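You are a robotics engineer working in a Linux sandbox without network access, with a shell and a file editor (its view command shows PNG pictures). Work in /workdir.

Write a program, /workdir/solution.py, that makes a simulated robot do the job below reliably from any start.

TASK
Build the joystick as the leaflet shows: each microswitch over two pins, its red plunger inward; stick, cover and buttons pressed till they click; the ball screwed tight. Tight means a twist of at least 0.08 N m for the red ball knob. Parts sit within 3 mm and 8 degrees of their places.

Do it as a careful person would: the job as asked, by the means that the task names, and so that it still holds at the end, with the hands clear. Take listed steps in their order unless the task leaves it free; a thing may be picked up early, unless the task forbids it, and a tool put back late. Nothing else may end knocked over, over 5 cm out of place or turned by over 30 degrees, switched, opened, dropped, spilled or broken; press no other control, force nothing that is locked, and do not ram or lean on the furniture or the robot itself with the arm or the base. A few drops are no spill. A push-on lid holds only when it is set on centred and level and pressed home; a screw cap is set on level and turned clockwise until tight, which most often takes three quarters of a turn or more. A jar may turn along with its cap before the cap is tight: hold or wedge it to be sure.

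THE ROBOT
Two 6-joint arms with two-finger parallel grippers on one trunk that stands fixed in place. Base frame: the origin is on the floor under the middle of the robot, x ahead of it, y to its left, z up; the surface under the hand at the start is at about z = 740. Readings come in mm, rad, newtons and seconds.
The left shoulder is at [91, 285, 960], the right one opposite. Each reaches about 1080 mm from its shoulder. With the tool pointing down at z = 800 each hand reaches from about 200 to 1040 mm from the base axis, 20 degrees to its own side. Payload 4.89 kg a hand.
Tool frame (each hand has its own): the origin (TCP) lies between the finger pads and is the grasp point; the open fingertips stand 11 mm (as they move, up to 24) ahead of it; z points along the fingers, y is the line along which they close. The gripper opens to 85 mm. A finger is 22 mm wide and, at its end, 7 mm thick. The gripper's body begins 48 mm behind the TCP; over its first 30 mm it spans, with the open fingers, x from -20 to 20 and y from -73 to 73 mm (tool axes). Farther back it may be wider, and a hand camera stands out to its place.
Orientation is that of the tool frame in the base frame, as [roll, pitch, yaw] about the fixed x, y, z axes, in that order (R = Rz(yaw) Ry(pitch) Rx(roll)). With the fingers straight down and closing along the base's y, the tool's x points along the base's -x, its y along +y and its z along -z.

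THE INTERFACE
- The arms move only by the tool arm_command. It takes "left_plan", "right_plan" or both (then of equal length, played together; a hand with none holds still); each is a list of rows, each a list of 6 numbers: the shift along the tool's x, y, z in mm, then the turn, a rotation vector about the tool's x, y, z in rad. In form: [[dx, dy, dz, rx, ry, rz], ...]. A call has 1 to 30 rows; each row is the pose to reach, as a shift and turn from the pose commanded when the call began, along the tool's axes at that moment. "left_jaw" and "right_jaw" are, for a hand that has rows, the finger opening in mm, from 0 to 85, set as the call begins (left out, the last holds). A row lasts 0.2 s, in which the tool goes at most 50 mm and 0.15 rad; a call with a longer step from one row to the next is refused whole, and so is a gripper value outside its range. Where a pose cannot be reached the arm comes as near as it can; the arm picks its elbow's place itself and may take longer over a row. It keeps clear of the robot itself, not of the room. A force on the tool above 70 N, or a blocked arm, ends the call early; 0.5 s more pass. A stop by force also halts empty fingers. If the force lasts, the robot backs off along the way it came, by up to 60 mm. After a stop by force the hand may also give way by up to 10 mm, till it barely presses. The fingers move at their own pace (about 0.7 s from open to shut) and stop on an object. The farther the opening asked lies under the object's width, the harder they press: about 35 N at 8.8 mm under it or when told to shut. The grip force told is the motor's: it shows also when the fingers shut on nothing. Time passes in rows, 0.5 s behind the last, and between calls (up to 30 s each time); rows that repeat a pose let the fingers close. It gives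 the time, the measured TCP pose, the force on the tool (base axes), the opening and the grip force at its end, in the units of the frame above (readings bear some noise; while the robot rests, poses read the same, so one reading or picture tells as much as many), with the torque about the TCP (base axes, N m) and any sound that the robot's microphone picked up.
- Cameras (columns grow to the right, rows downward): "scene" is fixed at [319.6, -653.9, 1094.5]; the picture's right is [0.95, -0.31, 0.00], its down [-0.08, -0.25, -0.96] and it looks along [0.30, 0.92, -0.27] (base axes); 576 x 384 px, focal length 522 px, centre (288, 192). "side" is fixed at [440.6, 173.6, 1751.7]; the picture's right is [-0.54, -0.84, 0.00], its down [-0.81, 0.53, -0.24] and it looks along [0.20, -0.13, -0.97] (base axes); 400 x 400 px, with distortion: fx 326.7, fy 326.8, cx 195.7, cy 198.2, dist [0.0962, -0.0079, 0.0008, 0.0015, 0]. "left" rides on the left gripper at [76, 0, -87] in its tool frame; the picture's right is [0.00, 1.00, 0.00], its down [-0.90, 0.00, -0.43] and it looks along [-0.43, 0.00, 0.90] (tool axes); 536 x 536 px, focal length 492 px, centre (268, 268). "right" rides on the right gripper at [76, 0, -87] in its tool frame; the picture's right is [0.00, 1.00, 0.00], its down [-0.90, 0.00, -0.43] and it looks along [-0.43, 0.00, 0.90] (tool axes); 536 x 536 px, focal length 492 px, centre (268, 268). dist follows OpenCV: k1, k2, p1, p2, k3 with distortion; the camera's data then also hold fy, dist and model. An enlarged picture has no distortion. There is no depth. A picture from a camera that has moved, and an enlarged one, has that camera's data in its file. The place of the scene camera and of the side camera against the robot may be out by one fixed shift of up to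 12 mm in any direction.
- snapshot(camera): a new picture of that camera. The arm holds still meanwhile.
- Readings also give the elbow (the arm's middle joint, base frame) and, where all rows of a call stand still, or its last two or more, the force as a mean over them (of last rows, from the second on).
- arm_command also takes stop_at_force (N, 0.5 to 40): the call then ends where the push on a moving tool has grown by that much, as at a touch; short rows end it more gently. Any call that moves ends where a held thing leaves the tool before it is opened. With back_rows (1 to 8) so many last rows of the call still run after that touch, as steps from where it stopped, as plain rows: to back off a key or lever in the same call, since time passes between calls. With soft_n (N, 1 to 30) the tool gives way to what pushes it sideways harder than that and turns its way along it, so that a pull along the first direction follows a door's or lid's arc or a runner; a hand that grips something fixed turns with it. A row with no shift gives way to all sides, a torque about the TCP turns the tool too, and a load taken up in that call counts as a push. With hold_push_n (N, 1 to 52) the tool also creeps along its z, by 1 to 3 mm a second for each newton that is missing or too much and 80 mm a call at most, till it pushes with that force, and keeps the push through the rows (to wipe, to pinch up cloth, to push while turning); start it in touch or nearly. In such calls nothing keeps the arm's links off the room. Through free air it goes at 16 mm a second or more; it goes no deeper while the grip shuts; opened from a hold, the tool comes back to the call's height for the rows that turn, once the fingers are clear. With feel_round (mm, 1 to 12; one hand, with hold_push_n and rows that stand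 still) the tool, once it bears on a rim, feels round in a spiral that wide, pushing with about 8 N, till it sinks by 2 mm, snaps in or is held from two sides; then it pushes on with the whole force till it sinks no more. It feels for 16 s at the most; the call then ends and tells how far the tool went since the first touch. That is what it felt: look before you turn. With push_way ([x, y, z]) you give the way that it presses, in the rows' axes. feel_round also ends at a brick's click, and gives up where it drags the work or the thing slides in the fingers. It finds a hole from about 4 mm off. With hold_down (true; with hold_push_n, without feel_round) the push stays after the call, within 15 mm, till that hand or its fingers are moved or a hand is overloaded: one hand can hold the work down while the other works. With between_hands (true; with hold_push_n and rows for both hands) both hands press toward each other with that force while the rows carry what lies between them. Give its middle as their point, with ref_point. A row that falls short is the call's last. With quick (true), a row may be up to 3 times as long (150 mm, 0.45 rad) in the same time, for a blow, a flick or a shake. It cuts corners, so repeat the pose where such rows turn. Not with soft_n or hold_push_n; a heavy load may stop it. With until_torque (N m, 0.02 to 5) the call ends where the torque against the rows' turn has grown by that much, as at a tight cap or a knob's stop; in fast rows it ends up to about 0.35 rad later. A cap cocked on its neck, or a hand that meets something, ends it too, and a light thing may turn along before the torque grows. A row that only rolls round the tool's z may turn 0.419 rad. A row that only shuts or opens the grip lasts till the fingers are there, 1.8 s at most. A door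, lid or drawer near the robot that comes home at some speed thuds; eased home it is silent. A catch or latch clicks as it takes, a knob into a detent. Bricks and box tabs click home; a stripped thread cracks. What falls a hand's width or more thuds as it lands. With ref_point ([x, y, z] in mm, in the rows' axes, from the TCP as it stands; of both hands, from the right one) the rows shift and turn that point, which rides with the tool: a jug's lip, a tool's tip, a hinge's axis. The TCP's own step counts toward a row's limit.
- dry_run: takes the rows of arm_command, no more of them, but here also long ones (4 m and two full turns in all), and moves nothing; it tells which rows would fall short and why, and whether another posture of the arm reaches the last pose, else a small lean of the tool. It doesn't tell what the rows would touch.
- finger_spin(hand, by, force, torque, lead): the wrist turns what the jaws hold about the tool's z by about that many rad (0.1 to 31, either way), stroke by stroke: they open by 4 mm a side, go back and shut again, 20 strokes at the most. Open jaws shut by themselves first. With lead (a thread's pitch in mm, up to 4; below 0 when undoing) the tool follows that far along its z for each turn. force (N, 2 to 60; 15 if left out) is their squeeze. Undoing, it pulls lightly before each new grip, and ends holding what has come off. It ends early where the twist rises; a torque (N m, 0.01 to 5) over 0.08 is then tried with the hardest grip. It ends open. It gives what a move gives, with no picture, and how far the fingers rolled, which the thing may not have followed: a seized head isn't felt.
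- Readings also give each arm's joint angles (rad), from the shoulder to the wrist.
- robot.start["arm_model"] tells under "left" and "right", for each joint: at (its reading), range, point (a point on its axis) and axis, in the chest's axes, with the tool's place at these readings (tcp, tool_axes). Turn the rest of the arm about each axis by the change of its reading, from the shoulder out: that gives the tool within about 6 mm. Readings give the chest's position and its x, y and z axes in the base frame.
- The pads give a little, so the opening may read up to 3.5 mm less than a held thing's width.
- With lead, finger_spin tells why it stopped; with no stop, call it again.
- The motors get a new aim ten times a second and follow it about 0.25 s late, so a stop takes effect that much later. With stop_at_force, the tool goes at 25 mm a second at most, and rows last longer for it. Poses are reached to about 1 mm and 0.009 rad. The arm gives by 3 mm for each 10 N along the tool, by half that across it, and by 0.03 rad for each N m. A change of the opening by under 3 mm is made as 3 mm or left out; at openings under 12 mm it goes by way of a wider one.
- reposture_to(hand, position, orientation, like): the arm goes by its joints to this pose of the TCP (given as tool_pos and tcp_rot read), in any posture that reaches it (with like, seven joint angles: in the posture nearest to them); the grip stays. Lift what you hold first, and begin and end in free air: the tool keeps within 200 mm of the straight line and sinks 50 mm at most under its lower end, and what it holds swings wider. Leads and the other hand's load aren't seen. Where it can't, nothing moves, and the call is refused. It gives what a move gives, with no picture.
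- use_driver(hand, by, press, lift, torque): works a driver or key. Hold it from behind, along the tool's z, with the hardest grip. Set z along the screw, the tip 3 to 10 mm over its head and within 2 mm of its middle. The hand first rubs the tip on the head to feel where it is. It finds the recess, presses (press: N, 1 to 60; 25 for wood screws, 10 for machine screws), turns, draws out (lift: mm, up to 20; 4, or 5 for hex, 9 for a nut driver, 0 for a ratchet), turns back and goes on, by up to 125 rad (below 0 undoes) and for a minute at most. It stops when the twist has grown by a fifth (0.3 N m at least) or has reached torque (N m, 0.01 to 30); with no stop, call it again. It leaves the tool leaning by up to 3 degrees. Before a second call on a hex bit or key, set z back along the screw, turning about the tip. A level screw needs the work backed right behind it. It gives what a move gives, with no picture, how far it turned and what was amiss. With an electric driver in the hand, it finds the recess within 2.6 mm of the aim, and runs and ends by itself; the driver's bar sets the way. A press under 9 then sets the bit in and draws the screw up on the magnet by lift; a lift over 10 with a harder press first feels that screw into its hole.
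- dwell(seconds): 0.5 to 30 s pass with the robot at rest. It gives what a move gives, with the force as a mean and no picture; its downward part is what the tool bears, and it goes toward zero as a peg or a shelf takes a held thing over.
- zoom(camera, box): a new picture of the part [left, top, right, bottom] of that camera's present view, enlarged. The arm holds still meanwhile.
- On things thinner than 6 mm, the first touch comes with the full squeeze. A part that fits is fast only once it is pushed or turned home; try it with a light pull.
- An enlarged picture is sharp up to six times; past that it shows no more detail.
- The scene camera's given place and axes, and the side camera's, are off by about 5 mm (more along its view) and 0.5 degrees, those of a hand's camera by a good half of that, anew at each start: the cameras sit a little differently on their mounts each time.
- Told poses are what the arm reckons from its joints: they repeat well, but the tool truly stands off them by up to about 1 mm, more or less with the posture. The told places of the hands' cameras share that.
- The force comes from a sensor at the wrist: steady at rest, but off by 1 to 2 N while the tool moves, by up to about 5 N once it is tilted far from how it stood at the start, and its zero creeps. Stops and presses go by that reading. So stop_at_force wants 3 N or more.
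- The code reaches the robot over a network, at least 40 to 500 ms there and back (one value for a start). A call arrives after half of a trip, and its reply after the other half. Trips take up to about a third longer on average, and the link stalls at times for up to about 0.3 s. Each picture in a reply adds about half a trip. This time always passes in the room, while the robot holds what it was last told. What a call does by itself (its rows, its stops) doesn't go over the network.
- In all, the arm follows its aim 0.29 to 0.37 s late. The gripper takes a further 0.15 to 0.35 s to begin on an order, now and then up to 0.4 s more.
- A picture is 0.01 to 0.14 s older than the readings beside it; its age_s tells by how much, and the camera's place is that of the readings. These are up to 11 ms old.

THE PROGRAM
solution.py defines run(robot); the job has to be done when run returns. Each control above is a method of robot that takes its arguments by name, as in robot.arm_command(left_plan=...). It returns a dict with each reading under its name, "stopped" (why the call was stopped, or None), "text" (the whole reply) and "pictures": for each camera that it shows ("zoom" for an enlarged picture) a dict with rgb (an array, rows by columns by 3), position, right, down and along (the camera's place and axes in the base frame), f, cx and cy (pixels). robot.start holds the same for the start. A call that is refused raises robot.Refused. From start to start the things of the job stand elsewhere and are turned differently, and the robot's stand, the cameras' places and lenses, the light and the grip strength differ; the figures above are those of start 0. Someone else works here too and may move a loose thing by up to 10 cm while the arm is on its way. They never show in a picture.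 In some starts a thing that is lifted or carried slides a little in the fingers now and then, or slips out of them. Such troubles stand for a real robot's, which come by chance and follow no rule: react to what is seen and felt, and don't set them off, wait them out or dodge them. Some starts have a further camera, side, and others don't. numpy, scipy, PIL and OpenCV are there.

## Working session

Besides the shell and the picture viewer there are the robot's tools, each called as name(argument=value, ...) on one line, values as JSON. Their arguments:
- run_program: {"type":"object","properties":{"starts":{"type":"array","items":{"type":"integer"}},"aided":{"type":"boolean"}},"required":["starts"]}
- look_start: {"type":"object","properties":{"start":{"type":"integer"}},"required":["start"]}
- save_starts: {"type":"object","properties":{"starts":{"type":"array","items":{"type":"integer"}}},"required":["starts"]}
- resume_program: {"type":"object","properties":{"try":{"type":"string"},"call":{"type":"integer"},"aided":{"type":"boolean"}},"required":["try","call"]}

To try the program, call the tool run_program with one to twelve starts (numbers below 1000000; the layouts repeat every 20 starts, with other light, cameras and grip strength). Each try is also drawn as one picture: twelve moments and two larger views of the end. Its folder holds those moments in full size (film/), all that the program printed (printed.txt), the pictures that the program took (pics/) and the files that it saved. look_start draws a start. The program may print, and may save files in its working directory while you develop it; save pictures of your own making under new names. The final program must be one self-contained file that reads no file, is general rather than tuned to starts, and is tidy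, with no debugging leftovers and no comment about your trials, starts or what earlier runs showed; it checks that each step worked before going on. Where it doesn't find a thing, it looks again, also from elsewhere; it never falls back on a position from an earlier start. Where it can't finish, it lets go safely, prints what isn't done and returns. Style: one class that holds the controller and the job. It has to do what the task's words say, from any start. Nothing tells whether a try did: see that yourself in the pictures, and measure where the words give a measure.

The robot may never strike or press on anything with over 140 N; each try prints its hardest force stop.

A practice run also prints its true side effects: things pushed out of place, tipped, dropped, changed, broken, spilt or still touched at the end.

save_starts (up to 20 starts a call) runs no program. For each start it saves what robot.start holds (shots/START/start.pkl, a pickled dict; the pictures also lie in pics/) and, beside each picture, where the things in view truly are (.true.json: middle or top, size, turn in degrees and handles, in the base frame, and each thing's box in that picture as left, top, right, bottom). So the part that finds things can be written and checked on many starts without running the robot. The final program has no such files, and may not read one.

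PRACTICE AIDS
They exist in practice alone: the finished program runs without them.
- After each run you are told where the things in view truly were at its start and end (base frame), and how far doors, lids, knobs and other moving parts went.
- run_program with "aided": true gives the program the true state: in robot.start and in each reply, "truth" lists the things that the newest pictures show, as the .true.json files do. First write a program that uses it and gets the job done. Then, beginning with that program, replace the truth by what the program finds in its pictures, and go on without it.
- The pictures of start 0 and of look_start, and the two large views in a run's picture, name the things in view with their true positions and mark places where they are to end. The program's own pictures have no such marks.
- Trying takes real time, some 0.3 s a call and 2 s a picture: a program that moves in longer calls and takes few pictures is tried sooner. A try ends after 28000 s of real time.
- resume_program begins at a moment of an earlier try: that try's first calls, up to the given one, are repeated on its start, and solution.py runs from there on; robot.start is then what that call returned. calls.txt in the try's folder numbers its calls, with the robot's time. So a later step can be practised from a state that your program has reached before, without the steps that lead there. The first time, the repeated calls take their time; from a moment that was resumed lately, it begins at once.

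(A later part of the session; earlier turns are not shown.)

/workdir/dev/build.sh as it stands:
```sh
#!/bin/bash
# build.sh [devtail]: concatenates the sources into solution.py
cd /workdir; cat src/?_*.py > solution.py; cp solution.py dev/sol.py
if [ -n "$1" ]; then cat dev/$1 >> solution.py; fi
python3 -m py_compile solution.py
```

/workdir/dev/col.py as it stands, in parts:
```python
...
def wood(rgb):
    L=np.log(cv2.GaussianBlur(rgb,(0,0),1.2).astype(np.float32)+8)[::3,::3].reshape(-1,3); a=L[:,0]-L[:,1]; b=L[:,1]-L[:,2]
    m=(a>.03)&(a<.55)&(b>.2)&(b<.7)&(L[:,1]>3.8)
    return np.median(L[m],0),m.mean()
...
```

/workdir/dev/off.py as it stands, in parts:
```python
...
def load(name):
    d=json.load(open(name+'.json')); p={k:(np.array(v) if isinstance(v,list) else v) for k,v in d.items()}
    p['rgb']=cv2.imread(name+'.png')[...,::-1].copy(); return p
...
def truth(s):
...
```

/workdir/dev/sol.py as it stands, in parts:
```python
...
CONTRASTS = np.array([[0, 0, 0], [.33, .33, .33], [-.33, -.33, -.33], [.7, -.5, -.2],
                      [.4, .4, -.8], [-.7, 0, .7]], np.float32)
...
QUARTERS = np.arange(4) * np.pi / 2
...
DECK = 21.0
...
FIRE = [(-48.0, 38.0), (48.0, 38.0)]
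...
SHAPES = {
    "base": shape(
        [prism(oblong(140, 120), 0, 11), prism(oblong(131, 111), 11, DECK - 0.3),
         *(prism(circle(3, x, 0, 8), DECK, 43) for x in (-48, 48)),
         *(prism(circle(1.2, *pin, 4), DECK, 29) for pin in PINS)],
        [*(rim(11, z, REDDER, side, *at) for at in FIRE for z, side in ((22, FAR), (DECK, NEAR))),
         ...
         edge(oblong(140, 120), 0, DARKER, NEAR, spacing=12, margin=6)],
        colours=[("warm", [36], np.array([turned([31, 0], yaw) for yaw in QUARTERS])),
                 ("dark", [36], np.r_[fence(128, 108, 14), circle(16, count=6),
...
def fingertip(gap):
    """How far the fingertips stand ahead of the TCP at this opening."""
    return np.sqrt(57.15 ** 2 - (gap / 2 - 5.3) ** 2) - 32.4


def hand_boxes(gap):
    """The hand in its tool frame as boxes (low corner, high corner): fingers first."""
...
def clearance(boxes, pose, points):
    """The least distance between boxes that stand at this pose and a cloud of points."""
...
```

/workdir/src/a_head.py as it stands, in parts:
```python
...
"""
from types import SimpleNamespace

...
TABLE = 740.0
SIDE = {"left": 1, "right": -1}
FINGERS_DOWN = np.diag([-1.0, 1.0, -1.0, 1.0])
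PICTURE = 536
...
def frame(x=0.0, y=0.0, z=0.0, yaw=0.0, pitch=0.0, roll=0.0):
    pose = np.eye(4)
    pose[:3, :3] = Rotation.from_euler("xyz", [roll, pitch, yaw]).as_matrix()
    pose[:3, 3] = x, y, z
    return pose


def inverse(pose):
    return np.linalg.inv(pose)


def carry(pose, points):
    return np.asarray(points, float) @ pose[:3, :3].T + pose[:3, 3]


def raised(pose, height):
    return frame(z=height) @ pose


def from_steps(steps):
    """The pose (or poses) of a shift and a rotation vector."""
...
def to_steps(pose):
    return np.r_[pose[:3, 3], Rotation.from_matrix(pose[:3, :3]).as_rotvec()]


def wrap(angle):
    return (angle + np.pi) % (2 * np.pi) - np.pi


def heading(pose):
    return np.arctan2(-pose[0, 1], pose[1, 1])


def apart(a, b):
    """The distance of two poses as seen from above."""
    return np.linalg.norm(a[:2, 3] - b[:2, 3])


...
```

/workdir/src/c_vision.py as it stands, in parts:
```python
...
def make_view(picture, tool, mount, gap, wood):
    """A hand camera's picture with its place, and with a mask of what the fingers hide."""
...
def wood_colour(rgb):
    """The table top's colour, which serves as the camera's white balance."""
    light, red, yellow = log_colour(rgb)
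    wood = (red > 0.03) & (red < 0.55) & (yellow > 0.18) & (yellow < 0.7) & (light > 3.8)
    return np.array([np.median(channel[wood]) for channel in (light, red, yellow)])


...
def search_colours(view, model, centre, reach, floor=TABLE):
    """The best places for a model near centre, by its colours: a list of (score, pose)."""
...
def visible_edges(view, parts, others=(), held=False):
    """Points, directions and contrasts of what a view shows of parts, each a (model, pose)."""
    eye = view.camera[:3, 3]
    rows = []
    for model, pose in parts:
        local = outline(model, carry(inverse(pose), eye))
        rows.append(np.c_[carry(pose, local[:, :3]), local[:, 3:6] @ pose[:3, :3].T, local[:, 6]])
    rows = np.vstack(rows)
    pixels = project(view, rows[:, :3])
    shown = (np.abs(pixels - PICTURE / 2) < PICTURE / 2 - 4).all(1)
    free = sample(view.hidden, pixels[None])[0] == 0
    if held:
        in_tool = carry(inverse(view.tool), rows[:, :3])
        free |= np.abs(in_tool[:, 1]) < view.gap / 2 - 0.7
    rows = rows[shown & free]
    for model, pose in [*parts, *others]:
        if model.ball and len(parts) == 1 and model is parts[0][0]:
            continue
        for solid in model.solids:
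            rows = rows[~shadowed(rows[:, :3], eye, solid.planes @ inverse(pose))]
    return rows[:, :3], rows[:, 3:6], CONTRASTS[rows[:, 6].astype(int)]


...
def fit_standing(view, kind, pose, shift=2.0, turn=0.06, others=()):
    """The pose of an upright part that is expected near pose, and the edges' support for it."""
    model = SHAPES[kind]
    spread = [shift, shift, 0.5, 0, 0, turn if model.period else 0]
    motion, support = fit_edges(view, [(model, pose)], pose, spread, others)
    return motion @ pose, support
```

View /tmp/m.png

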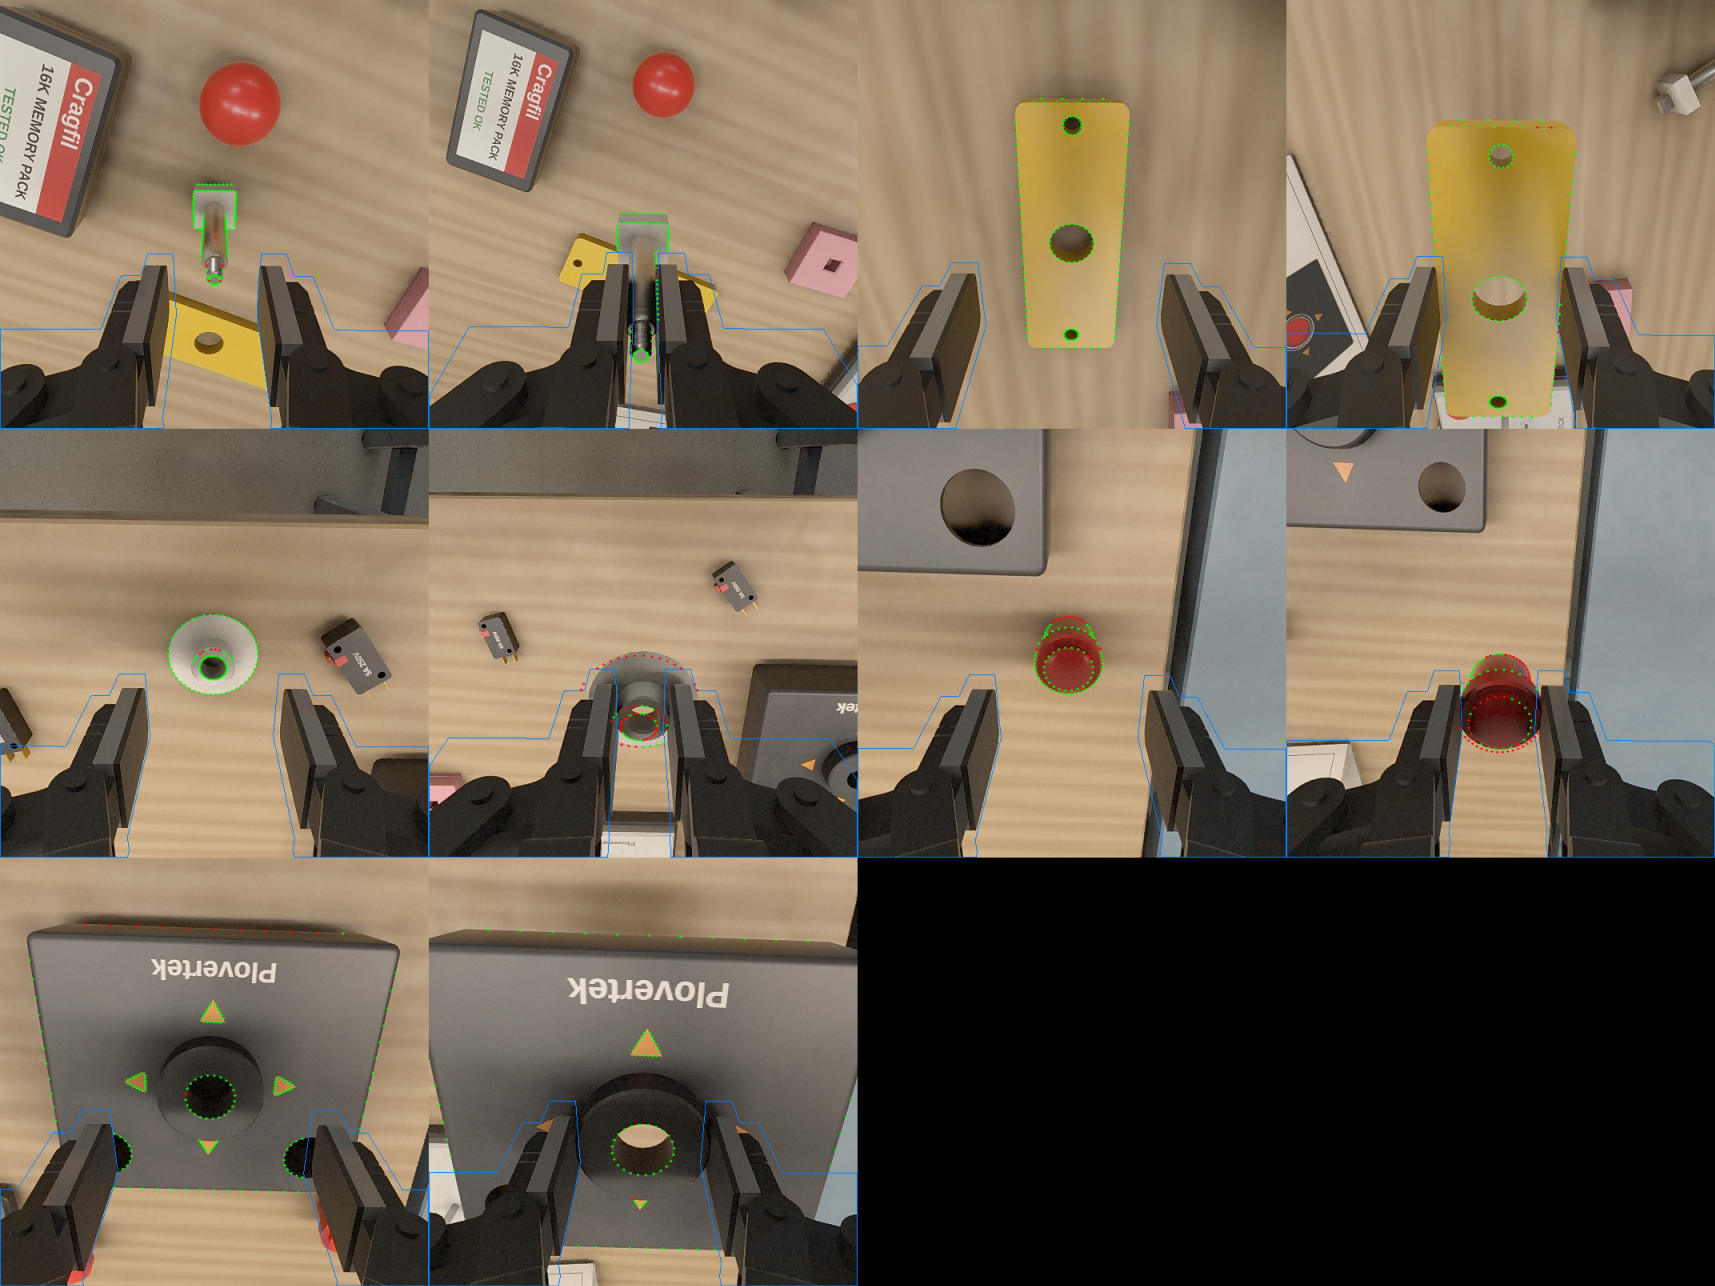

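```bash
cd /workdir; python3 - <<'E'
import re
p='src/c_vision.py'; s=open(p).read()
s=s.replace("""    return rows[:, :3], rows[:, 3:6], CONTRASTS[rows[:, 6].astype(int)]
""","""    return rows[:, :3], rows[:, 3:6], CONTRASTS[rows[:, 6].astype(int)] * (not held)
""")
s=s.replace('''    return motion @ pose, support
''','''    return motion @ pose, support


def spot_things(view, kinds, centre, reach):
    """Upright things of these kinds that the view shows near centre."""
    things = []
    for kind in kinds:
        for score, pose in search_colours(view, SHAPES[kind], centre, reach):
            if score > 0.62:
                pose, support = (pose, 0.7) if kind == "pack" else fit_standing(view, kind, pose)
                things.append(SimpleNamespace(kind=kind, pose=pose, quality=score * support))
    return things


def covers(thing, other):
    """Whether the middle of other lies on the ground that thing takes up."""
    extent = np.abs(SHAPES[thing.kind].skin[:, :2]).max(0) + 5
    return (np.abs(carry(inverse(thing.pose), other.pose[:3, 3])[:2]) < extent).all()


def best_things(sightings, counts, least):
    """The surest sightings that do not overlap, at most counts[kind] of each kind."""
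    things = []
    for new in sorted(sightings, key=lambda thing: -thing.quality):
        room = sum(thing.kind == new.kind for thing in things) < counts[new.kind]
        if room and new.quality > least and not any(covers(a, new) or covers(new, a) for a in things):
            things.append(new)
    return things
''')
s=s.replace("""        colours=[("warm", [36], np.array""","""        colours=[("warm", [36], np.array""")
open(p,'w').write(s)
p='src/a_head.py'; s=open(p).read()
s=s.replace("from types import SimpleNamespace","from collections import Counter\nfrom types import SimpleNamespace")
open(p,'w').write(s)
E
cat > src/d_job.py <<'E'


# ---------------------------------------------------------------- the job's figures

def part(count, width, tip, seats, lead_in, x=0.0, y=0.0, turns=None, press=0.0):
    """How a kind of part is held and built in.

    The fingers close over width round the point (x, y), their tips at the height tip, turned
    by one of turns (any, if None). seats are its places on the base. It may first touch
    lead_in above its seat, and clicks home under the force press.
    """
    turns = np.arange(24) * np.pi / 12 if turns is None else turns
    grips = [frame(x, y, tip + fingertip(width), turn) @ FINGERS_DOWN for turn in turns]
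    return SimpleNamespace(count=count, width=width, tip=tip, grips=grips, seats=seats,
                           lead_in=lead_in, press=press)


HALVES = (0.0, np.pi)
KIT = {
    "switch": part(4, 18.4, 4.0, [frame(yaw=yaw) @ frame(-6, -21, DECK) for yaw in QUARTERS], 8,
                   x=6.0, y=1.2, turns=HALVES),
    "stick": part(1, 10.0, 40.0, [frame(z=11.5)], 9.5, press=28),
    "plate": part(1, 40.0, 2.0, [frame(z=31.3)], 11.7, turns=HALVES),
    "cover": part(1, 44.0, 38.5, [frame(z=11)], 10, turns=HALVES, press=30),
    "button": part(2, 27.6, 21.0, [frame(*at, 28) for at in FIRE], 19, press=25),
    "washer": part(1, 18.0, 3.5, [frame(z=59)], 17.5),
    "ball": part(1, 34.6, 8.5, [frame(z=76.5)], 11),
}
BYSTANDERS = {"base": 1, "holder": 1, "pack": 1}
# Where the left camera surveys the table (x, y, distance); the right one mirrors it.
SURVEY = [(620, 200, 520), (470, 130, 400), (740, 130, 400), (480, 330, 400), (740, 330, 400)]
TRAVEL = TABLE + 130
PARKED = (450, 480, 1000)


def mid_yaw(hand, pose):
    """The tool's heading at this place when the wrist is in the middle of its range."""
    ahead, inward = pose[0, 3] - 60, 420 - SIDE[hand] * pose[1, 3]
    offset = np.arcsin(min(1.0, 133.5 / np.hypot(ahead, inward)))
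    return -SIDE[hand] * (np.arctan2(inward, ahead) - offset)


def wrist_turn(hand, pose):
    return wrap(heading(pose) - mid_yaw(hand, pose))


def path(hand, start, goal, step):
    """Poses on the straight way to goal, turning the way round that the wrist allows."""
    turn = (wrist_turn(hand, goal) + mid_yaw(hand, goal)
            - wrist_turn(hand, start) - mid_yaw(hand, start))
    shift = goal[:3, 3] - start[:3, 3]
    tilt = to_steps(inverse(start) @ frame(yaw=-turn) @ goal) * [0, 0, 0, 1, 1, 1]
    count = int(max(np.linalg.norm(shift) / step, (abs(turn) + np.linalg.norm(tilt)) / 0.14)) + 1
    poses = []
    for share in np.arange(1, count + 1) / count:
        pose = frame(yaw=turn * share) @ start @ from_steps(tilt * share)
        pose[:3, 3] = start[:3, 3] + shift * share
        poses.append(pose)
    return poses


def at_height(pose, z):
    return raised(pose, z - pose[2, 3])


def like_seats(kind, seat):
    """The turns of a seat that are all the same for this kind of part."""
    period = SHAPES[kind].period or np.pi / 12
    return [seat @ frame(yaw=yaw) for yaw in np.arange(0, 2 * np.pi - 1e-6, period)]
E
cat > src/e_class.py <<'E'


class JoystickBuilder:
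    """Drives both arms and builds the joystick. A step that goes wrong raises RuntimeError."""

    def __init__(self, robot):
        self.robot = robot
        self.reading = dict(robot.start)
        self.aim = {hand: self.tool(hand) for hand in SIDE}
        self.mount, self.wood = {}, {}
        for hand in SIDE:
            picture = robot.start["pictures"][hand]
            camera = np.eye(4)
            camera[:3] = np.array([picture[k] for k in ("right", "down", "along", "position")]).T
            self.mount[hand] = inverse(self.tool(hand)) @ from_steps(to_steps(camera))
        self.hand = "right"
        self.base = None
        self.loose = []
        self.built = []
        self.held = None

    # ------------------------------------------------------------ moving

    def call(self, control, **arguments):
        reply = getattr(self.robot, control)(**arguments)
        self.reading.update(reply)
        return reply

    def tool(self, hand=None):
        hand = hand or self.hand
        return frame(*self.reading[hand + "_tool_pos"], *self.reading[hand + "_tcp_rot"][::-1])

    def gap(self):
        return self.reading[self.hand + "_finger_gap"]

    def follow(self, paths, jaw=None, **options):
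        """Leads each hand in paths through its poses. Returns whether they got to the end."""
        count = max(len(poses) for poses in paths.values())
        for first in range(0, count, 30):
            rows = range(first, min(count, first + 30))
            for hand, poses in paths.items():
                poses = [poses[min(row, len(poses) - 1)] for row in rows]
                options[hand + "_plan"] = [to_steps(inverse(self.aim[hand]) @ pose).tolist()
                                           for pose in poses]
                if jaw is not None:
                    options[hand + "_jaw"] = float(np.clip(jaw, 0, 85))
                self.aim[hand] = poses[-1]
            stopped = self.call("arm_command", **options)["stopped"]
            for hand in paths:
                astray = np.linalg.norm((self.tool(hand) - self.aim[hand])[:3, 3]) > 10
                if stopped or astray or "hold_push_n" in options:
                    self.aim[hand] = self.tool(hand)
            if stopped:
                return False
        return True

    def move(self, goal, step=40.0, rest=0, **options):
        poses = path(self.hand, self.aim[self.hand], goal, step)
        return self.follow({self.hand: poses + [goal] * rest}, **options)

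    def set_jaw(self, opening):
        self.follow({self.hand: [self.aim[self.hand]]}, jaw=opening)

    def rise(self, z=TRAVEL, **options):
        if self.aim[self.hand][2, 3] < z - 1:
            self.move(at_height(self.aim[self.hand], z), **options)

    def travel(self, goal, **options):
        """Moves through free air: up to the goal's height first, if that is higher."""
        self.rise(min(goal[2, 3], TRAVEL))
        if not self.move(goal, rest=2, **options):
            raise RuntimeError("the arm was stopped on its way")

    def use(self, hand):
        """Makes this the working hand, and parks the other one."""
        self.rise()
        self.hand = other = "left" if hand == "right" else "right"
        parked = frame(*(np.array(PARKED) * [1, SIDE[other], 1])) @ FINGERS_DOWN
        if apart(self.aim[other], parked) > 20:
            self.travel(parked)
        self.hand = hand

    def trim(self, goal, tolerance=0.3):
        """Corrects the aim until the readings show the tool over goal."""
        for _ in range(4):
            error = (goal - self.tool())[:3, 3] * [1, 1, 0]
            if np.linalg.norm(error) < tolerance:
                break
            self.move(frame(*error * 0.8) @ self.aim[self.hand], rest=1)

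    def lower(self, z, step=2.0, force=6.0):
        """Goes straight down to the height z, or until it touches. Returns what is left."""
        self.move(at_height(self.aim[self.hand], z), step, stop_at_force=force)
        return self.tool()[2, 3] - z

    # ------------------------------------------------------------ looking

    def look(self, around=None, size=0.0):
        """A view from the working hand; enlarged to size mm round a point, if one is given."""
        hand = self.hand
        if around is None:
            picture = self.call("snapshot", camera=hand)["pictures"][hand]
            self.wood.setdefault(hand, wood_colour(picture["rgb"]))
        else:
            whole = self.robot.start["pictures"][hand]
            point = carry(inverse(self.tool() @ self.mount[hand]), around)
            half = np.clip(whole["f"] * size / 2 / point[2], 45, PICTURE / 2)
            middle = np.clip(point[:2] / point[2] * whole["f"] + PICTURE / 2, half, PICTURE - half)
            box = [int(round(v)) for v in (*(middle - half), *(middle + half))]
            picture = self.call("zoom", camera=hand, box=box)["pictures"]["zoom"]
        return make_view(picture, self.tool(), self.mount[hand], self.gap(), self.wood[hand])

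    def survey(self):
        """Finds the base and all loose things, from more places as long as some are missing."""
        missing = Counter({kind: KIT[kind].count for kind in KIT})
        missing.subtract(kind for kind, _ in self.built)
        counts = +missing + Counter(BYSTANDERS)
        wanted = +missing + Counter(["base"])
        self.rise()
        sightings = []
        for x, y, distance in SURVEY:
            paths = {}
            for hand in SIDE:
                pose = frame(pitch=0.26) @ FINGERS_DOWN
                eye = carry(pose @ self.mount[hand], [0, 0, distance])
                pose = frame(*([x, SIDE[hand] * y, TABLE] - eye)) @ pose
                paths[hand] = path(hand, self.aim[hand], pose, 40) + [pose] * 2
            self.follow(paths, jaw=85)
            for self.hand in SIDE:
                sightings += spot_things(self.look(), counts, (x, SIDE[self.hand] * y), 0.6 * distance)
            things = best_things(sightings, counts, 0.5)
            if not wanted - Counter(thing.kind for thing in things):
                break
        else:
            things = best_things(sightings, counts, 0.35)
        bases = [thing.pose for thing in things if thing.kind == "base"]
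        if not bases:
            raise RuntimeError("the base is not to be seen")
        self.base = bases[0]
        self.loose = [thing for thing in things if thing.kind != "base"]

    def assembly(self):
        return [(SHAPES[kind], self.base @ seat) for kind, seat in [("base", np.eye(4)), *self.built]]

    def obstacles(self, but=None):
        parts = [(SHAPES[thing.kind], thing.pose) for thing in self.loose if thing is not but]
        return np.vstack([carry(pose, model.skin) for model, pose in parts + self.assembly()])

    def locate_base(self, view, spread=2.0, others=()):
        """Brings the place of the base up to date from a view. Returns whether it was seen."""
        motion, support = fit_edges(view, self.assembly(), self.base,
                                    [spread, spread, 0.4, 0, 0, spread / 70], others)
        if support > 0.5:
            self.base = motion @ self.base
        return support > 0.5

    def calibrate(self, hand):
        """Finds how the camera sits on the hand, from views of the base at three headings."""
        self.use(hand)
        tools, seen = [], []
        for turn in (-1.5, 0.0, 1.5):
            yaw = mid_yaw(hand, self.base) + turn
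            self.travel(frame(*self.base[:2, 3], TABLE + 150, yaw) @ frame(15) @ FINGERS_DOWN)
            view = self.look(carry(self.base, [0, 0, DECK]), 200)
            motion, _ = fit_edges(view, self.assembly(), self.base, [4, 4, 2, 0, 0, 0.02])
            pose = motion @ self.base
            motion, support = fit_edges(view, [(SHAPES["base"], pose)], pose,
                                        [1, 1, 2, 0.01, 0.01, 0.01])
            if support < 0.6:
                raise RuntimeError("the base is not where it was")
            tools.append(view.tool)
            seen.append(inverse(view.camera) @ motion @ pose)

        def solution(steps):
            base = self.base @ frame(steps[6], steps[7], 0, steps[8])
            return self.mount[hand] @ from_steps(steps[:6]), at_height(base, TABLE)

        def errors(steps):
            mount, base = solution(steps)
            misfits = [to_steps(inverse(base) @ tool @ mount @ pose) for tool, pose in zip(tools, seen)]
            return np.r_[(np.array(misfits) / [.25, .25, .35, .003, .003, .0015]).ravel(),
                         steps[:6] / [3, 3, 3, .005, .005, .005]]

        fit = least_squares(errors, np.zeros(9))
        if np.abs(fit.fun).max() > 4:
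            raise RuntimeError("the views of the base do not agree")
        self.mount[hand], self.base = solution(fit.x)

    # ------------------------------------------------------------ picking

    def free_seats(self, kind):
        taken = [seat for built, seat in self.built if built == kind]
        return [seat for seat in KIT[kind].seats if all(apart(seat, used) > 5 for used in taken)]

    def choose_seat(self, hand, kind, grip):
        """The free seat that suits the wrist best for a part held this way: (cost, seat)."""
        options = []
        for free in self.free_seats(kind):
            for seat in like_seats(kind, free):
                turn = abs(wrist_turn(hand, self.base @ seat @ grip))
                options.append((turn ** 2 + 100 * (turn > 2.9), seat))
        return min(options, key=lambda option: option[0])

    def choose_grip(self, hand, thing):
        """The grip on a loose part with the most room and the least turning: (cost, grip)."""
        spec, points = KIT[thing.kind], self.obstacles(but=thing)
        points = points[np.linalg.norm(points[:, :2] - thing.pose[:2, 3], axis=1) < 130]
        options = []
        for grip in spec.grips:
            tool = thing.pose @ grip
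            room = clearance(hand_boxes(spec.width + 12), tool, points)
            turn = abs(wrist_turn(hand, tool))
            cost = (2 * max(0, 12 - room) + 200 * (room < 1.5) + turn ** 2 + 100 * (turn > 2.9)
                    + 0.3 * abs(heading(tool)) ** 2 + self.choose_seat(hand, thing.kind, grip)[0])
            options.append((cost, grip))
        return min(options, key=lambda option: option[0])

    def pick(self, kind):
        """Takes up a loose part of this kind."""
        options = []
        for thing in self.loose:
            if thing.kind == kind:
                hand = "left" if thing.pose[1, 3] + 30 * SIDE[self.hand] > 0 else "right"
                cost, grip = self.choose_grip(hand, thing)
                options.append((cost + 3 * (hand != self.hand), hand, thing, grip))
        if not options:
            raise RuntimeError(f"no {kind} is to be seen")
        cost, hand, thing, grip = min(options, key=lambda option: option[0])
        if cost > 200:
            raise RuntimeError(f"there is no room to grip the {kind}")

        spec, model = KIT[kind], SHAPES[kind]
        self.use(hand)
        self.travel(at_height(thing.pose @ grip, TRAVEL), jaw=max(50, spec.width + 12))
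        view = self.look()
        seen = best_things(spot_things(view, [kind], thing.pose[:2, 3], 12), {kind: 1}, 0.4)
        if not seen:
            raise RuntimeError(f"the {kind} is not where it was")
        view = self.look(carry(seen[0].pose, [0, 0, model.height / 2]), 2.2 * model.radius + 30)
        pose, support = fit_standing(view, kind, seen[0].pose, 0.8, 0.02)
        if support < 0.45:
            raise RuntimeError(f"the {kind} is not as it should be")
        thing.pose = min(like_seats(kind, at_height(pose, TABLE)),
                         key=lambda same: abs(heading(inverse(thing.pose) @ same)))

        goal = thing.pose @ grip
        above = raised(goal, model.height - spec.tip + 8)
        self.move(at_height(goal, max(TRAVEL - 20, above[2, 3])), jaw=spec.width + 12)
        self.move(above, 20, rest=1)
        self.trim(goal, 0.6)
        if self.lower(goal[2, 3], 3.0) > 2:
            raise RuntimeError(f"the fingers met something at the {kind}")
        self.set_jaw(spec.width - 10)
        if abs(self.gap() - spec.width) > 1.5:
            self.set_jaw(spec.width + 12)
            raise RuntimeError(f"the fingers missed the {kind}")
        self.loose.remove(thing)
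        in_hand = inverse(self.tool()) @ thing.pose
        in_hand[1, 3] = inverse(grip)[1, 3]
        self.held = SimpleNamespace(kind=kind, pose=in_hand)

    # ------------------------------------------------------------ building in

    def check_hold(self):
        kind = self.held.kind
        if self.gap() < KIT[kind].width - 2.5:
            self.held = None
            raise RuntimeError(f"the {kind} slipped out")

    def carrying_height(self, goal):
        """The lowest height of the TCP at which hand and load clear all on the way to goal."""
        model, spec = SHAPES[self.held.kind], KIT[self.held.kind]
        points = self.obstacles()
        way = np.linspace(self.tool()[:2, 3], goal[:2, 3], 40)
        distance = np.linalg.norm(points[:, None, :2] - way, axis=2).min(1)
        allowed = np.select([distance < max(model.radius, 35) + 15, distance < 90, distance < 125],
                            [0, spec.tip + 40, spec.tip + 85], 500)
        return (points[:, 2] - allowed).max() + 10 + self.held.pose[2, 3]

    def measure_hold(self, view):
        """Brings the held part's place in the hand up to date from a view."""
        held, model = self.held, SHAPES[self.held.kind]
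        pads = view.tool @ frame(z=fingertip(view.gap) - 4)
        twist = 0.03 if model.period else 0
        motion, support = fit_edges(view, [(model, view.tool @ held.pose)], pads,
                                    [1.0, 0.4, 1.0, 0.006, 0.02, twist], held=True)
        held.pose = inverse(view.tool) @ motion @ view.tool @ held.pose
        return support

    def hover(self, seat):
        """Carries the held part over its seat, and measures both it and the base there."""
        kind, model = self.held.kind, SHAPES[self.held.kind]
        goal = self.base @ seat @ inverse(self.held.pose)
        if kind == "cover":
            goal = goal @ frame(-65)
        goal = at_height(goal, self.carrying_height(goal))
        self.move(at_height(self.aim[self.hand], goal[2, 3]), 20)
        self.check_hold()
        self.travel(goal)
        self.check_hold()
        view = self.look()
        self.measure_hold(view)
        if kind not in ("cover", "plate"):
            middle = carry(view.tool @ self.held.pose, [0, 0, model.height / 2])
            self.measure_hold(self.look(middle, 2 * model.radius + 0.5 * model.height + 15))
        if not self.locate_base(view, others=[(model, view.tool @ self.held.pose)]):
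            raise RuntimeError("the base is not where it was")

    def insert(self, seat):
        """Lowers the held part onto its seat. Returns how far above the seat it stopped."""
        kind, spec = self.held.kind, KIT[self.held.kind]
        goal = self.base @ seat @ inverse(self.held.pose)
        self.move(at_height(goal, self.aim[self.hand][2, 3]), 20, rest=1)
        if kind in ("plate", "cover", "washer"):
            self.trim(goal, 0.6)
            self.lower(goal[2, 3] + spec.lead_in + 2.5, 4.0)
        else:
            self.move(raised(goal, spec.lead_in + 2.5), 10, rest=1)
        self.trim(goal)
        self.check_hold()
        self.lower(goal[2, 3] - 1.0, 1.5)
        return self.tool()[2, 3] - goal[2, 3]

    def press(self, force, rows=10):
        """Pushes straight down for a while. Returns whether it clicked."""
        self.follow({self.hand: [self.aim[self.hand]] * rows}, hold_push_n=force)
        return "click" in self.reading["text"]

    def screw(self):
        """Turns the ball down its thread until it is tight."""
        for _ in range(4):
            self.call("finger_spin", hand=self.hand, by=25.0, force=25, torque=0.06, lead=1.0)
            self.aim[self.hand] = self.tool()
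            if self.reading["stopped"]:
                break

    def build_in(self, kind):
        spec = KIT[kind]
        self.pick(kind)
        _, seat = self.choose_seat(self.hand, kind, inverse(self.held.pose))
        for _ in range(3):
            self.hover(seat)
            left = self.insert(seat)
            if left < spec.lead_in - 3 or kind == "ball":
                break
        else:
            raise RuntimeError(f"the {kind} does not go in")
        if spec.press:
            self.press(spec.press)
        if kind == "ball":
            self.screw()
        self.set_jaw(spec.width + (3 if kind == "switch" else 8))
        self.held = None
        self.built.append((kind, seat))
        self.move(raised(self.aim[self.hand], 15), 5)
        self.rise(TRAVEL + 20 * (kind == "ball"), rest=2, jaw=60)
        self.locate_base(self.look())

    def build(self):
        self.survey()
        for hand in SIDE:
            for _ in range(3):
                try:
                    self.calibrate(hand)
                    break
                except RuntimeError as trouble:
                    self.note(trouble)
                    self.survey()
        for kind in KIT:
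            for _ in range(KIT[kind].count + 2):
                if self.free_seats(kind):
                    try:
                        self.build_in(kind)
                    except RuntimeError as trouble:
                        self.note(trouble)
                        if self.held:
                            return
                        self.survey()
            if self.free_seats(kind):
                return

    def note(self, trouble):
        print(trouble)


def run(robot):
    JoystickBuilder(robot).build()
E
cat > dev/tail.py <<'E'


# ======== DEV
import time as _time, pickle as _pickle, traceback as _tb
_LOG = open("log.txt", "w"); _N = [0]; _T0 = _time.time(); _REC = []
np.set_printoptions(suppress=True, precision=2, linewidth=200)
def log(*a):
    print(*a, file=_LOG); _LOG.flush()
def _short(P):
    s = to_steps(P); return f"[{s[0]:.2f} {s[1]:.2f} {s[2]:.2f} | {s[3]:.3f} {s[4]:.3f} {s[5]:.3f}]"
def _name(m): return next(k for k, v in SHAPES.items() if v is m)
_fit = fit_edges
_QUIET = [False]
def fit_edges(view, parts, pivot, spread, others=(), held=False):
    M, s = _fit(view, parts, pivot, spread, others, held)
    if not _QUIET[0]:
        log("   fit", view.n, _name(parts[0][0]), len(parts), "held" if held else "", _short(inverse(pivot) @ M @ pivot), f"sup {s:.2f}")
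        _REC.append(dict(n=view.n, tool=view.tool, camera=view.camera, f=view.f, centre=view.centre, gap=view.gap, wood=view.wood,
                         parts=[(_name(m), p) for m, p in parts], pivot=pivot, spread=spread, others=[(_name(m), p) for m, p in others], held=held, M=M, sup=s))
    return M, s
_ls = least_squares
def least_squares(*a, **k):
    r = _ls(*a, **k); log("   calib", np.round(r.x, 4).tolist(), "max", np.abs(r.fun).max().round(2)); return r
class Dev(JoystickBuilder):
    pics = 0
    def call(self, control, **a):
        _N[0] += 1
        if _N[0] > 900 or self.reading["time_s"] > 1800 or _time.time() - _T0 > 2400: raise SystemExit("budget")
        r = super().call(control, **a)
        if control in ("snapshot", "zoom"):
            p = next(iter(r["pictures"].values())); cv2.imwrite(f"v{_N[0]:03d}.png", p["rgb"][..., ::-1]); return r
        h = self.hand; R = self.reading
        opts = {k: v for k, v in a.items() if not k.endswith("_plan")}
        extra = [l for l in r["text"].split("\n") if not l.startswith(("left", "right", "chest", "time"))]
        e = (self.tool(h) - self.aim[h])[:3, 3]
        log(_N[0], f"t{R['time_s']:.0f}", h[0], control[:3], len(a.get(h + "_plan", [])), opts or "", "pos", R[h + "_tool_pos"], f"y{np.degrees(heading(self.tool(h))):.0f}", "err", e.round(1).tolist(),
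            "F", R[h + "_wrist_force"], "Tz", R[h + "_ft_torque"][2], "gap", R[h + "_finger_gap"], R["stopped"] or "", extra or "")
        return r
    def look(self, *a, **k):
        v = super().look(*a, **k); v.n = _N[0]; return v
    def survey(self, *a, **k):
        _QUIET[0] = True
        try: super().survey(*a, **k)
        finally: _QUIET[0] = False
        log("SURVEY base", self.base[:2, 3], round(np.degrees(heading(self.base))), [(t.kind, t.pose[:2, 3].round().tolist(), round(t.quality, 2)) for t in self.loose])
    def note(self, t):
        log("!!", t); print(_N[0], t)
def _wrap(name):
    f = getattr(JoystickBuilder, name)
    def g(self, *a, **k):
        log("--", name, [x for x in a if isinstance(x, (str, int, float))], f"wall {_time.time() - _T0:.0f}")
        r = f(self, *a, **k)
        if isinstance(r, (bool, float, np.floating, np.bool_)): log("   ->", name, np.round(r, 2))
        return r
    setattr(Dev, name, g)
for _n in ("pick", "hover", "insert", "press", "screw", "calibrate"):
    if hasattr(JoystickBuilder, _n): _wrap(_n)
def run(robot):
    b = Dev(robot)
    try: b.build()
    except BaseException:
        log(_tb.format_exc()); print(_tb.format_exc()[-400:])
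    _pickle.dump(_REC, open("fits.pkl", "wb"))
    print("built", len(b.built), "calls", _N[0], "t", b.reading["time_s"], "wall", round(_time.time() - _T0))
E
dev/build.sh tail.py; cd dev; cat > t3.py <<'E'
from off import *
import sol
class R: pass
for s in range(20):
    r=R(); r.start=pickle.load(open(f'../shots/{s}/start.pkl','rb')); b=JoystickBuilder(r)
    T=truth(s); b.base=[P for k,P in T if k=='base'][0]; b.loose=[SimpleNamespace(kind=k,pose=P) for k,P in T if k!='base']
    out=[]; t0=time.time()
    for kind in KIT:
        for _ in range(KIT[kind].count):
            o=[]
            for t in b.loose:
                if t.kind==kind:
                    h='left' if t.pose[1,3]>0 else 'right'; c,g=b.choose_grip(h,t); o.append((c,h,t,g))
            if not o: out.append(kind+'?'); continue
            c,h,t,g=min(o,key=lambda a:a[0]); room=clearance(hand_boxes(KIT[kind].width+12),t.pose@g,b.obstacles(but=t))
            b.loose=[x for x in b.loose if x is not t]; b.built.append((kind,b.choose_seat(h,kind,g)[1])); out.append(f'{kind[:2]}{room:.0f}/{c:.0f}')
    print(s,' '.join(out),round(time.time()-t0,1))
E
python3 t3.py
```

```text
0 sw47/2 sw31/3 sw15/3 sw6/14 st95/0 pl24/5 co95/2 bu14/0 bu100/0 wa68/0 ba42/0 0.2
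1 sw34/0 sw40/1 sw11/3 sw-0/229 st51/0 pl53/4 co81/6 bu55/0 bu59/0 wa29/0 ba65/0 0.2
2 sw20/0 sw54/1 sw12/2 sw54/3 st100/0 pl15/3 co67/5 bu63/0 bu78/0 wa14/0 ba15/0 0.2
3 sw31/0 sw74/3 sw28/3 sw42/5 st22/0 pl64/4 co92/1 bu13/0 bu46/0 wa58/0 ba31/0 0.3
4 sw44/0 sw23/1 sw26/3 sw37/5 st39/0 pl45/3 co89/5 bu70/0 bu13/0 wa51/0 ba14/1 0.3
5 sw42/1 sw55/1 sw47/3 sw48/6 st55/0 pl41/4 co100/6 bu36/0 bu76/0 wa19/0 ba31/0 0.3
6 sw48/1 sw23/2 sw39/2 sw59/4 st48/0 pl3/21 co76/1 bu47/0 bu76/0 wa43/0 ba77/0 0.2
7 sw20/1 sw25/2 sw35/3 sw17/5 st56/0 pl45/4 co100/4 bu100/0 bu23/0 wa66/0 ba31/0 0.2
8 sw14/1 sw29/2 sw51/6 sw100/6 st40/0 pl52/2 co70/4 bu100/0 bu51/0 wa35/0 ba13/0 0.2
9 sw25/0 sw27/3 sw37/4 sw6/16 st35/0 pl12/4 co100/5 bu66/0 bu31/0 wa40/0 ba20/0 0.3
10 sw51/0 sw32/1 sw12/3 sw59/5 st22/0 pl64/4 co80/4 bu99/0 bu12/1 wa81/0 ba12/0 0.3
11 sw81/0 sw45/1 sw21/3 sw7/15 st46/0 pl12/1 co87/2 bu73/0 bu13/1 wa48/0 ba60/0 0.2
12 sw15/2 sw20/3 sw54/1 sw23/3 st25/0 pl60/2 co100/3 bu100/0 bu61/0 wa52/0 ba76/0 0.2
13 sw54/1 sw23/1 sw24/3 sw11/5 st38/0 pl72/5 co100/2 bu44/0 bu100/0 wa80/0 ba47/0 0.2
14 sw21/1 sw32/2 sw46/2 sw45/5 st36/0 pl51/2 co100/5 bu57/0 bu69/0 wa61/0 ba74/0 0.3
15 sw27/0 sw30/2 sw16/2 sw23/4 st35/0 pl27/4 co100/5 bu35/0 bu17/0 wa41/0 ba38/0 0.3
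16 sw74/0 sw22/0 sw22/2 sw31/5 st47/0 pl48/3 co100/7 bu100/0 bu18/0 wa22/0 ba30/0 0.3
17 sw30/3 sw44/4 sw60/4 sw-0/226 st59/0 pl28/3 co100/4 bu23/0 bu34/0 wa33/0 ba66/0 0.2
18 sw25/0 sw20/1 sw14/3 sw46/5 st44/0 pl34/4 co97/1 bu100/0 bu23/0 wa27/0 ba20/2 0.3
19 sw21/1 sw21/2 sw10/6 sw10/8 st70/0 pl100/2 co92/109 bu50/0 bu100/0 wa83/0 ba68/0 0.3
```

run_program(starts=[10,0,5], aided=true)

```text
start 10: the program ran to its end; ended at 59 s after 24 calls; force stops 0; side effects: js switch is still touched; picture: runs/006_start10/film.png
truly, at the start (base frame, mm): joystick base middle [617.0, 14.0, 761.0], turned -90.0 degrees; microswitch middle [488.0, -137.0, 745.0], turned -145.0 degrees; microswitch middle [462.0, -210.0, 745.0], turned 118.0 degrees; microswitch middle [467.0, -40.0, 745.0], turned -165.0 degrees; microswitch middle [431.0, 117.0, 745.0], turned -143.0 degrees; yellow gate plate middle [676.0, -235.0, 744.0], turned 84.0 degrees; white dust washer middle [430.0, 56.0, 746.0], turned 180.0 degrees; steel stick middle [587.0, -261.0, 778.0], turned 18.0 degrees; joystick cover middle [548.0, 206.0, 764.0], turned -91.0 degrees; red fire button middle [649.0, 282.0, 755.0], turned 45.0 degrees; red fire button middle [676.0, 122.0, 755.0], turned 61.0 degrees; red ball knob middle [536.0, -266.0, 758.0], turned -88.0 degrees; pink stick holder middle [613.0, -114.0, 747.0], turned -90.0 degrees; black memory pack middle [575.0, -345.0, 753.0], turned -4.0 degrees; white mailer left inner wall middle [545.0, -441.0, 741.0], turned to 0.0 degrees (shut 90.0, open 0.0); joystick leaflet middle [888.0, -37.0, 873.0], turned -85.0 degrees
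truly, at the end (base frame, mm): joystick base middle [617.0, 14.0, 761.0], turned -90.0 degrees; microswitch middle [488.0, -137.0, 745.0], turned -145.0 degrees; microswitch middle [462.0, -210.0, 745.0], turned 118.0 degrees; microswitch middle [467.0, -40.0, 745.0], turned -165.0 degrees; microswitch middle [431.0, 117.0, 745.0], turned -143.0 degrees; yellow gate plate middle [676.0, -235.0, 744.0], turned 84.0 degrees; white dust washer middle [430.0, 56.0, 746.0], turned 180.0 degrees; steel stick middle [587.0, -261.0, 778.0], turned 18.0 degrees; joystick cover middle [548.0, 206.0, 764.0], turned -91.0 degrees; red fire button middle [649.0, 282.0, 755.0], turned 45.0 degrees; red fire button middle [676.0, 122.0, 755.0], turned 61.0 degrees; red ball knob middle [536.0, -266.0, 758.0], turned -88.0 degrees; pink stick holder middle [613.0, -114.0, 747.0], turned -90.0 degrees; black memory pack middle [575.0, -345.0, 753.0], turned -4.0 degrees; white mailer left inner wall middle [545.0, -441.0, 741.0], turned to 0.0 degrees (shut 90.0, open 0.0); joystick leaflet middle [888.0, -37.0, 873.0], turned -85.0 degrees
truly, parts that move: white mailer left inner wall turns from 90 (shut) to 0 (open) degrees: 0 at the start, 0 to 0 on the way, 0 at the end; white mailer left front ear turns from 90 (shut) to 0 (open) degrees: -0 at the start, -0 to -0 on the way, -0 at the end; white mailer left wall top turns from 90 (shut) to 0 (open) degrees: 0 at the start, 0 to 0 on the way, 0 at the end; white mailer left outer wall turns from 90 (shut) to 0 (open) degrees: -0 at the start, -0 to -0 on the way, -0 at the end
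ld
    self.build_in(kind)
    ~~~~~~~~~~~~~^^^^^^
  File "solution.py", line 990, in build_in
    self.pick(kind)
    ~~~~~~~~~^^^^^^
  File "solution.py", line 1090, in g
    r = f(self, *a, **k)
  File "solution.py", line 908, in pick
    self.loose.remove(thing)
    ~~~~~~~~~~~~~~~~~^^^^^^^
ValueError: The truth value of an array with more than one element is ambiguous. Use a.any() or a.all()

built 0 calls 24 t 59.2 wall 65

start 0: the program ran to its end; ended at 100 s after 36 calls; force stops 0; side effects: js switch is still touched; picture: runs/006_start0/film.png
truly, at the start (base frame, mm): joystick base middle [644.0, 113.0, 761.0], turned -102.0 degrees; microswitch middle [784.0, -30.0, 745.0], turned 39.0 degrees; microswitch middle [518.0, 142.0, 745.0], turned 70.0 degrees; microswitch middle [552.0, -108.0, 745.0], turned 148.0 degrees; microswitch middle [553.0, -3.0, 745.0], turned -86.0 degrees; yellow gate plate middle [759.0, 64.0, 744.0], turned -90.0 degrees; white dust washer middle [494.0, -2.0, 746.0], turned 9.0 degrees; steel stick middle [774.0, -141.0, 778.0], turned -81.0 degrees; joystick cover middle [586.0, 326.0, 764.0], turned 26.0 degrees; red fire button middle [762.0, 315.0, 755.0], turned -139.0 degrees; red fire button middle [754.0, 374.0, 755.0], turned -63.0 degrees; red ball knob middle [642.0, -126.0, 758.0], turned -26.0 degrees; black memory pack middle [625.0, -245.0, 753.0], turned -4.0 degrees; pink stick holder middle [663.0, -14.0, 747.0], turned -90.0 degrees; white mailer left inner wall middle [595.0, -341.0, 741.0], turned to 0.0 degrees (shut 90.0, open 0.0); brass thumb nut middle [662.0, 713.0, 746.0], turned 90.0 degrees
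truly, at the end (base frame, mm): joystick base middle [644.0, 113.0, 761.0], turned -102.0 degrees; microswitch middle [784.0, -30.0, 745.0], turned 39.0 degrees; microswitch middle [518.0, 142.0, 745.0], turned 70.0 degrees; microswitch middle [552.0, -108.0, 745.0], turned 147.0 degrees; microswitch middle [553.0, -3.0, 745.0], turned -86.0 degrees; yellow gate plate middle [759.0, 64.0, 744.0], turned -90.0 degrees; white dust washer middle [494.0, -2.0, 746.0], turned 9.0 degrees; steel stick middle [774.0, -141.0, 778.0], turned -81.0 degrees; joystick cover middle [586.0, 326.0, 764.0], turned 26.0 degrees; red fire button middle [762.0, 315.0, 755.0], turned -139.0 degrees; red fire button middle [754.0, 374.0, 755.0], turned -63.0 degrees; red ball knob middle [642.0, -126.0, 758.0], turned -26.0 degrees; pink stick holder middle [663.0, -14.0, 747.0], turned -90.0 degrees; black memory pack middle [625.0, -245.0, 753.0], turned -4.0 degrees; white mailer left inner wall middle [595.0, -341.0, 741.0], turned to 0.0 degrees (shut 90.0, open 0.0); white mailer left outer wall middle [595.0, -400.0, 741.0], turned to -0.0 degrees (shut 90.0, open 0.0)
truly, parts that move: white mailer left inner wall turns from 90 (shut) to 0 (open) degrees: 0 at the start, 0 to 0 on the way, 0 at the end; white mailer left wall top turns from 90 (shut) to 0 (open) degrees: 0 at the start, 0 to 0 on the way, 0 at the end; white mailer left front ear turns from 90 (shut) to 0 (open) degrees: -0 at the start, -0 to -0 on the way, -0 at the end; white mailer left outer wall turns from 90 (shut) to 0 (open) degrees: -0 at the start, -0 to -0 on the way, -0 at the end; white mailer left back ear turns from 90 (shut) to 0 (open) degrees: 0 at the start, 0 to 0 on the way, 0 at the end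; white mailer left lid wing turns from 90 (shut) to 0 (open) degrees: 0 at the start, 0 to 0 on the way, 0 at the end; white mailer front wall turns from 90 (shut) to 0 (open) degrees: 0 at the start, 0 to 0 on the way, 0 at the end
ld
    self.build_in(kind)
    ~~~~~~~~~~~~~^^^^^^
  File "solution.py", line 990, in build_in
    self.pick(kind)
    ~~~~~~~~~^^^^^^
  File "solution.py", line 1090, in g
    r = f(self, *a, **k)
  File "solution.py", line 908, in pick
    self.loose.remove(thing)
    ~~~~~~~~~~~~~~~~~^^^^^^^
ValueError: The truth value of an array with more than one element is ambiguous. Use a.any() or a.all()

built 0 calls 36 t 100.0 wall 131

start 5: the program ran to its end; ended at 84 s after 30 calls; force stops 0; side effects: js switch is still touched; picture: runs/006_start5/film.png
truly, at the start (base frame, mm): joystick base middle [653.0, 65.0, 761.0], turned -85.0 degrees; microswitch middle [513.0, -239.0, 745.0], turned 136.0 degrees; microswitch middle [792.0, -57.0, 745.0], turned -63.0 degrees; microswitch middle [557.0, -135.0, 745.0], turned -18.0 degrees; microswitch middle [660.0, -131.0, 745.0], turned -54.0 degrees; yellow gate plate middle [780.0, 221.0, 744.0], turned -95.0 degrees; white dust washer middle [605.0, -212.0, 746.0], turned 130.0 degrees; steel stick middle [515.0, -6.0, 778.0], turned -24.0 degrees; joystick cover middle [602.0, 248.0, 764.0], turned 108.0 degrees; red fire button middle [484.0, 79.0, 755.0], turned 32.0 degrees; red fire button middle [768.0, 113.0, 755.0], turned -63.0 degrees; red ball knob middle [780.0, 16.0, 758.0], turned -138.0 degrees; black memory pack middle [625.0, -295.0, 753.0], turned -4.0 degrees; white mailer left inner wall middle [595.0, -391.0, 741.0], turned to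 0.0 degrees (shut 90.0, open 0.0); white mailer left wall top middle [595.0, -420.0, 741.0], turned to 0.0 degrees (shut 90.0, open 0.0); white mailer left back ear middle [677.0, -455.0, 741.0], turned to 0.0 degrees (shut 90.0, open 0.0)
truly, at the end (base frame, mm): joystick base middle [653.0, 65.0, 761.0], turned -85.0 degrees; microswitch middle [513.0, -239.0, 745.0], turned 136.0 degrees; microswitch middle [792.0, -57.0, 745.0], turned -63.0 degrees; microswitch middle [557.0, -135.0, 745.0], turned -19.0 degrees; microswitch middle [660.0, -131.0, 745.0], turned -54.0 degrees; yellow gate plate middle [780.0, 221.0, 744.0], turned -95.0 degrees; white dust washer middle [605.0, -212.0, 746.0], turned 130.0 degrees; steel stick middle [515.0, -6.0, 778.0], turned -24.0 degrees; joystick cover middle [602.0, 248.0, 764.0], turned 108.0 degrees; red fire button middle [484.0, 79.0, 755.0], turned 32.0 degrees; red fire button middle [768.0, 113.0, 755.0], turned -63.0 degrees; red ball knob middle [780.0, 16.0, 758.0], turned -138.0 degrees; pink stick holder middle [663.0, -64.0, 747.0], turned -90.0 degrees; black memory pack middle [625.0, -295.0, 753.0], turned -4.0 degrees; white mailer left inner wall middle [595.0, -391.0, 741.0], turned to 0.0 degrees (shut 90.0, open 0.0); white mailer left wall top middle [595.0, -420.0, 741.0], turned to 0.0 degrees (shut 90.0, open 0.0)
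truly, parts that move: white mailer left inner wall turns from 90 (shut) to 0 (open) degrees: 0 at the start, 0 to 0 on the way, 0 at the end; white mailer left wall top turns from 90 (shut) to 0 (open) degrees: 0 at the start, 0 to 0 on the way, 0 at the end; white mailer left back ear turns from 90 (shut) to 0 (open) degrees: 0 at the start, 0 to 0 on the way, 0 at the end; white mailer left front ear turns from 90 (shut) to 0 (open) degrees: -0 at the start, -0 to -0 on the way, -0 at the end; white mailer front wall turns from 90 (shut) to 0 (open) degrees: 0 at the start, 0 to 0 on the way, 0 at the end; white mailer left outer wall turns from 90 (shut) to 0 (open) degrees: -0 at the start, -0 to -0 on the way, -0 at the end
ld
    self.build_in(kind)
    ~~~~~~~~~~~~~^^^^^^
  File "solution.py", line 990, in build_in
    self.pick(kind)
    ~~~~~~~~~^^^^^^
  File "solution.py", line 1090, in g
    r = f(self, *a, **k)
  File "solution.py", line 908, in pick
    self.loose.remove(thing)
    ~~~~~~~~~~~~~~~~~^^^^^^^
ValueError: The truth value of an array with more than one element is ambiguous. Use a.any() or a.all()

built 0 calls 30 t 83.8 wall 109
```

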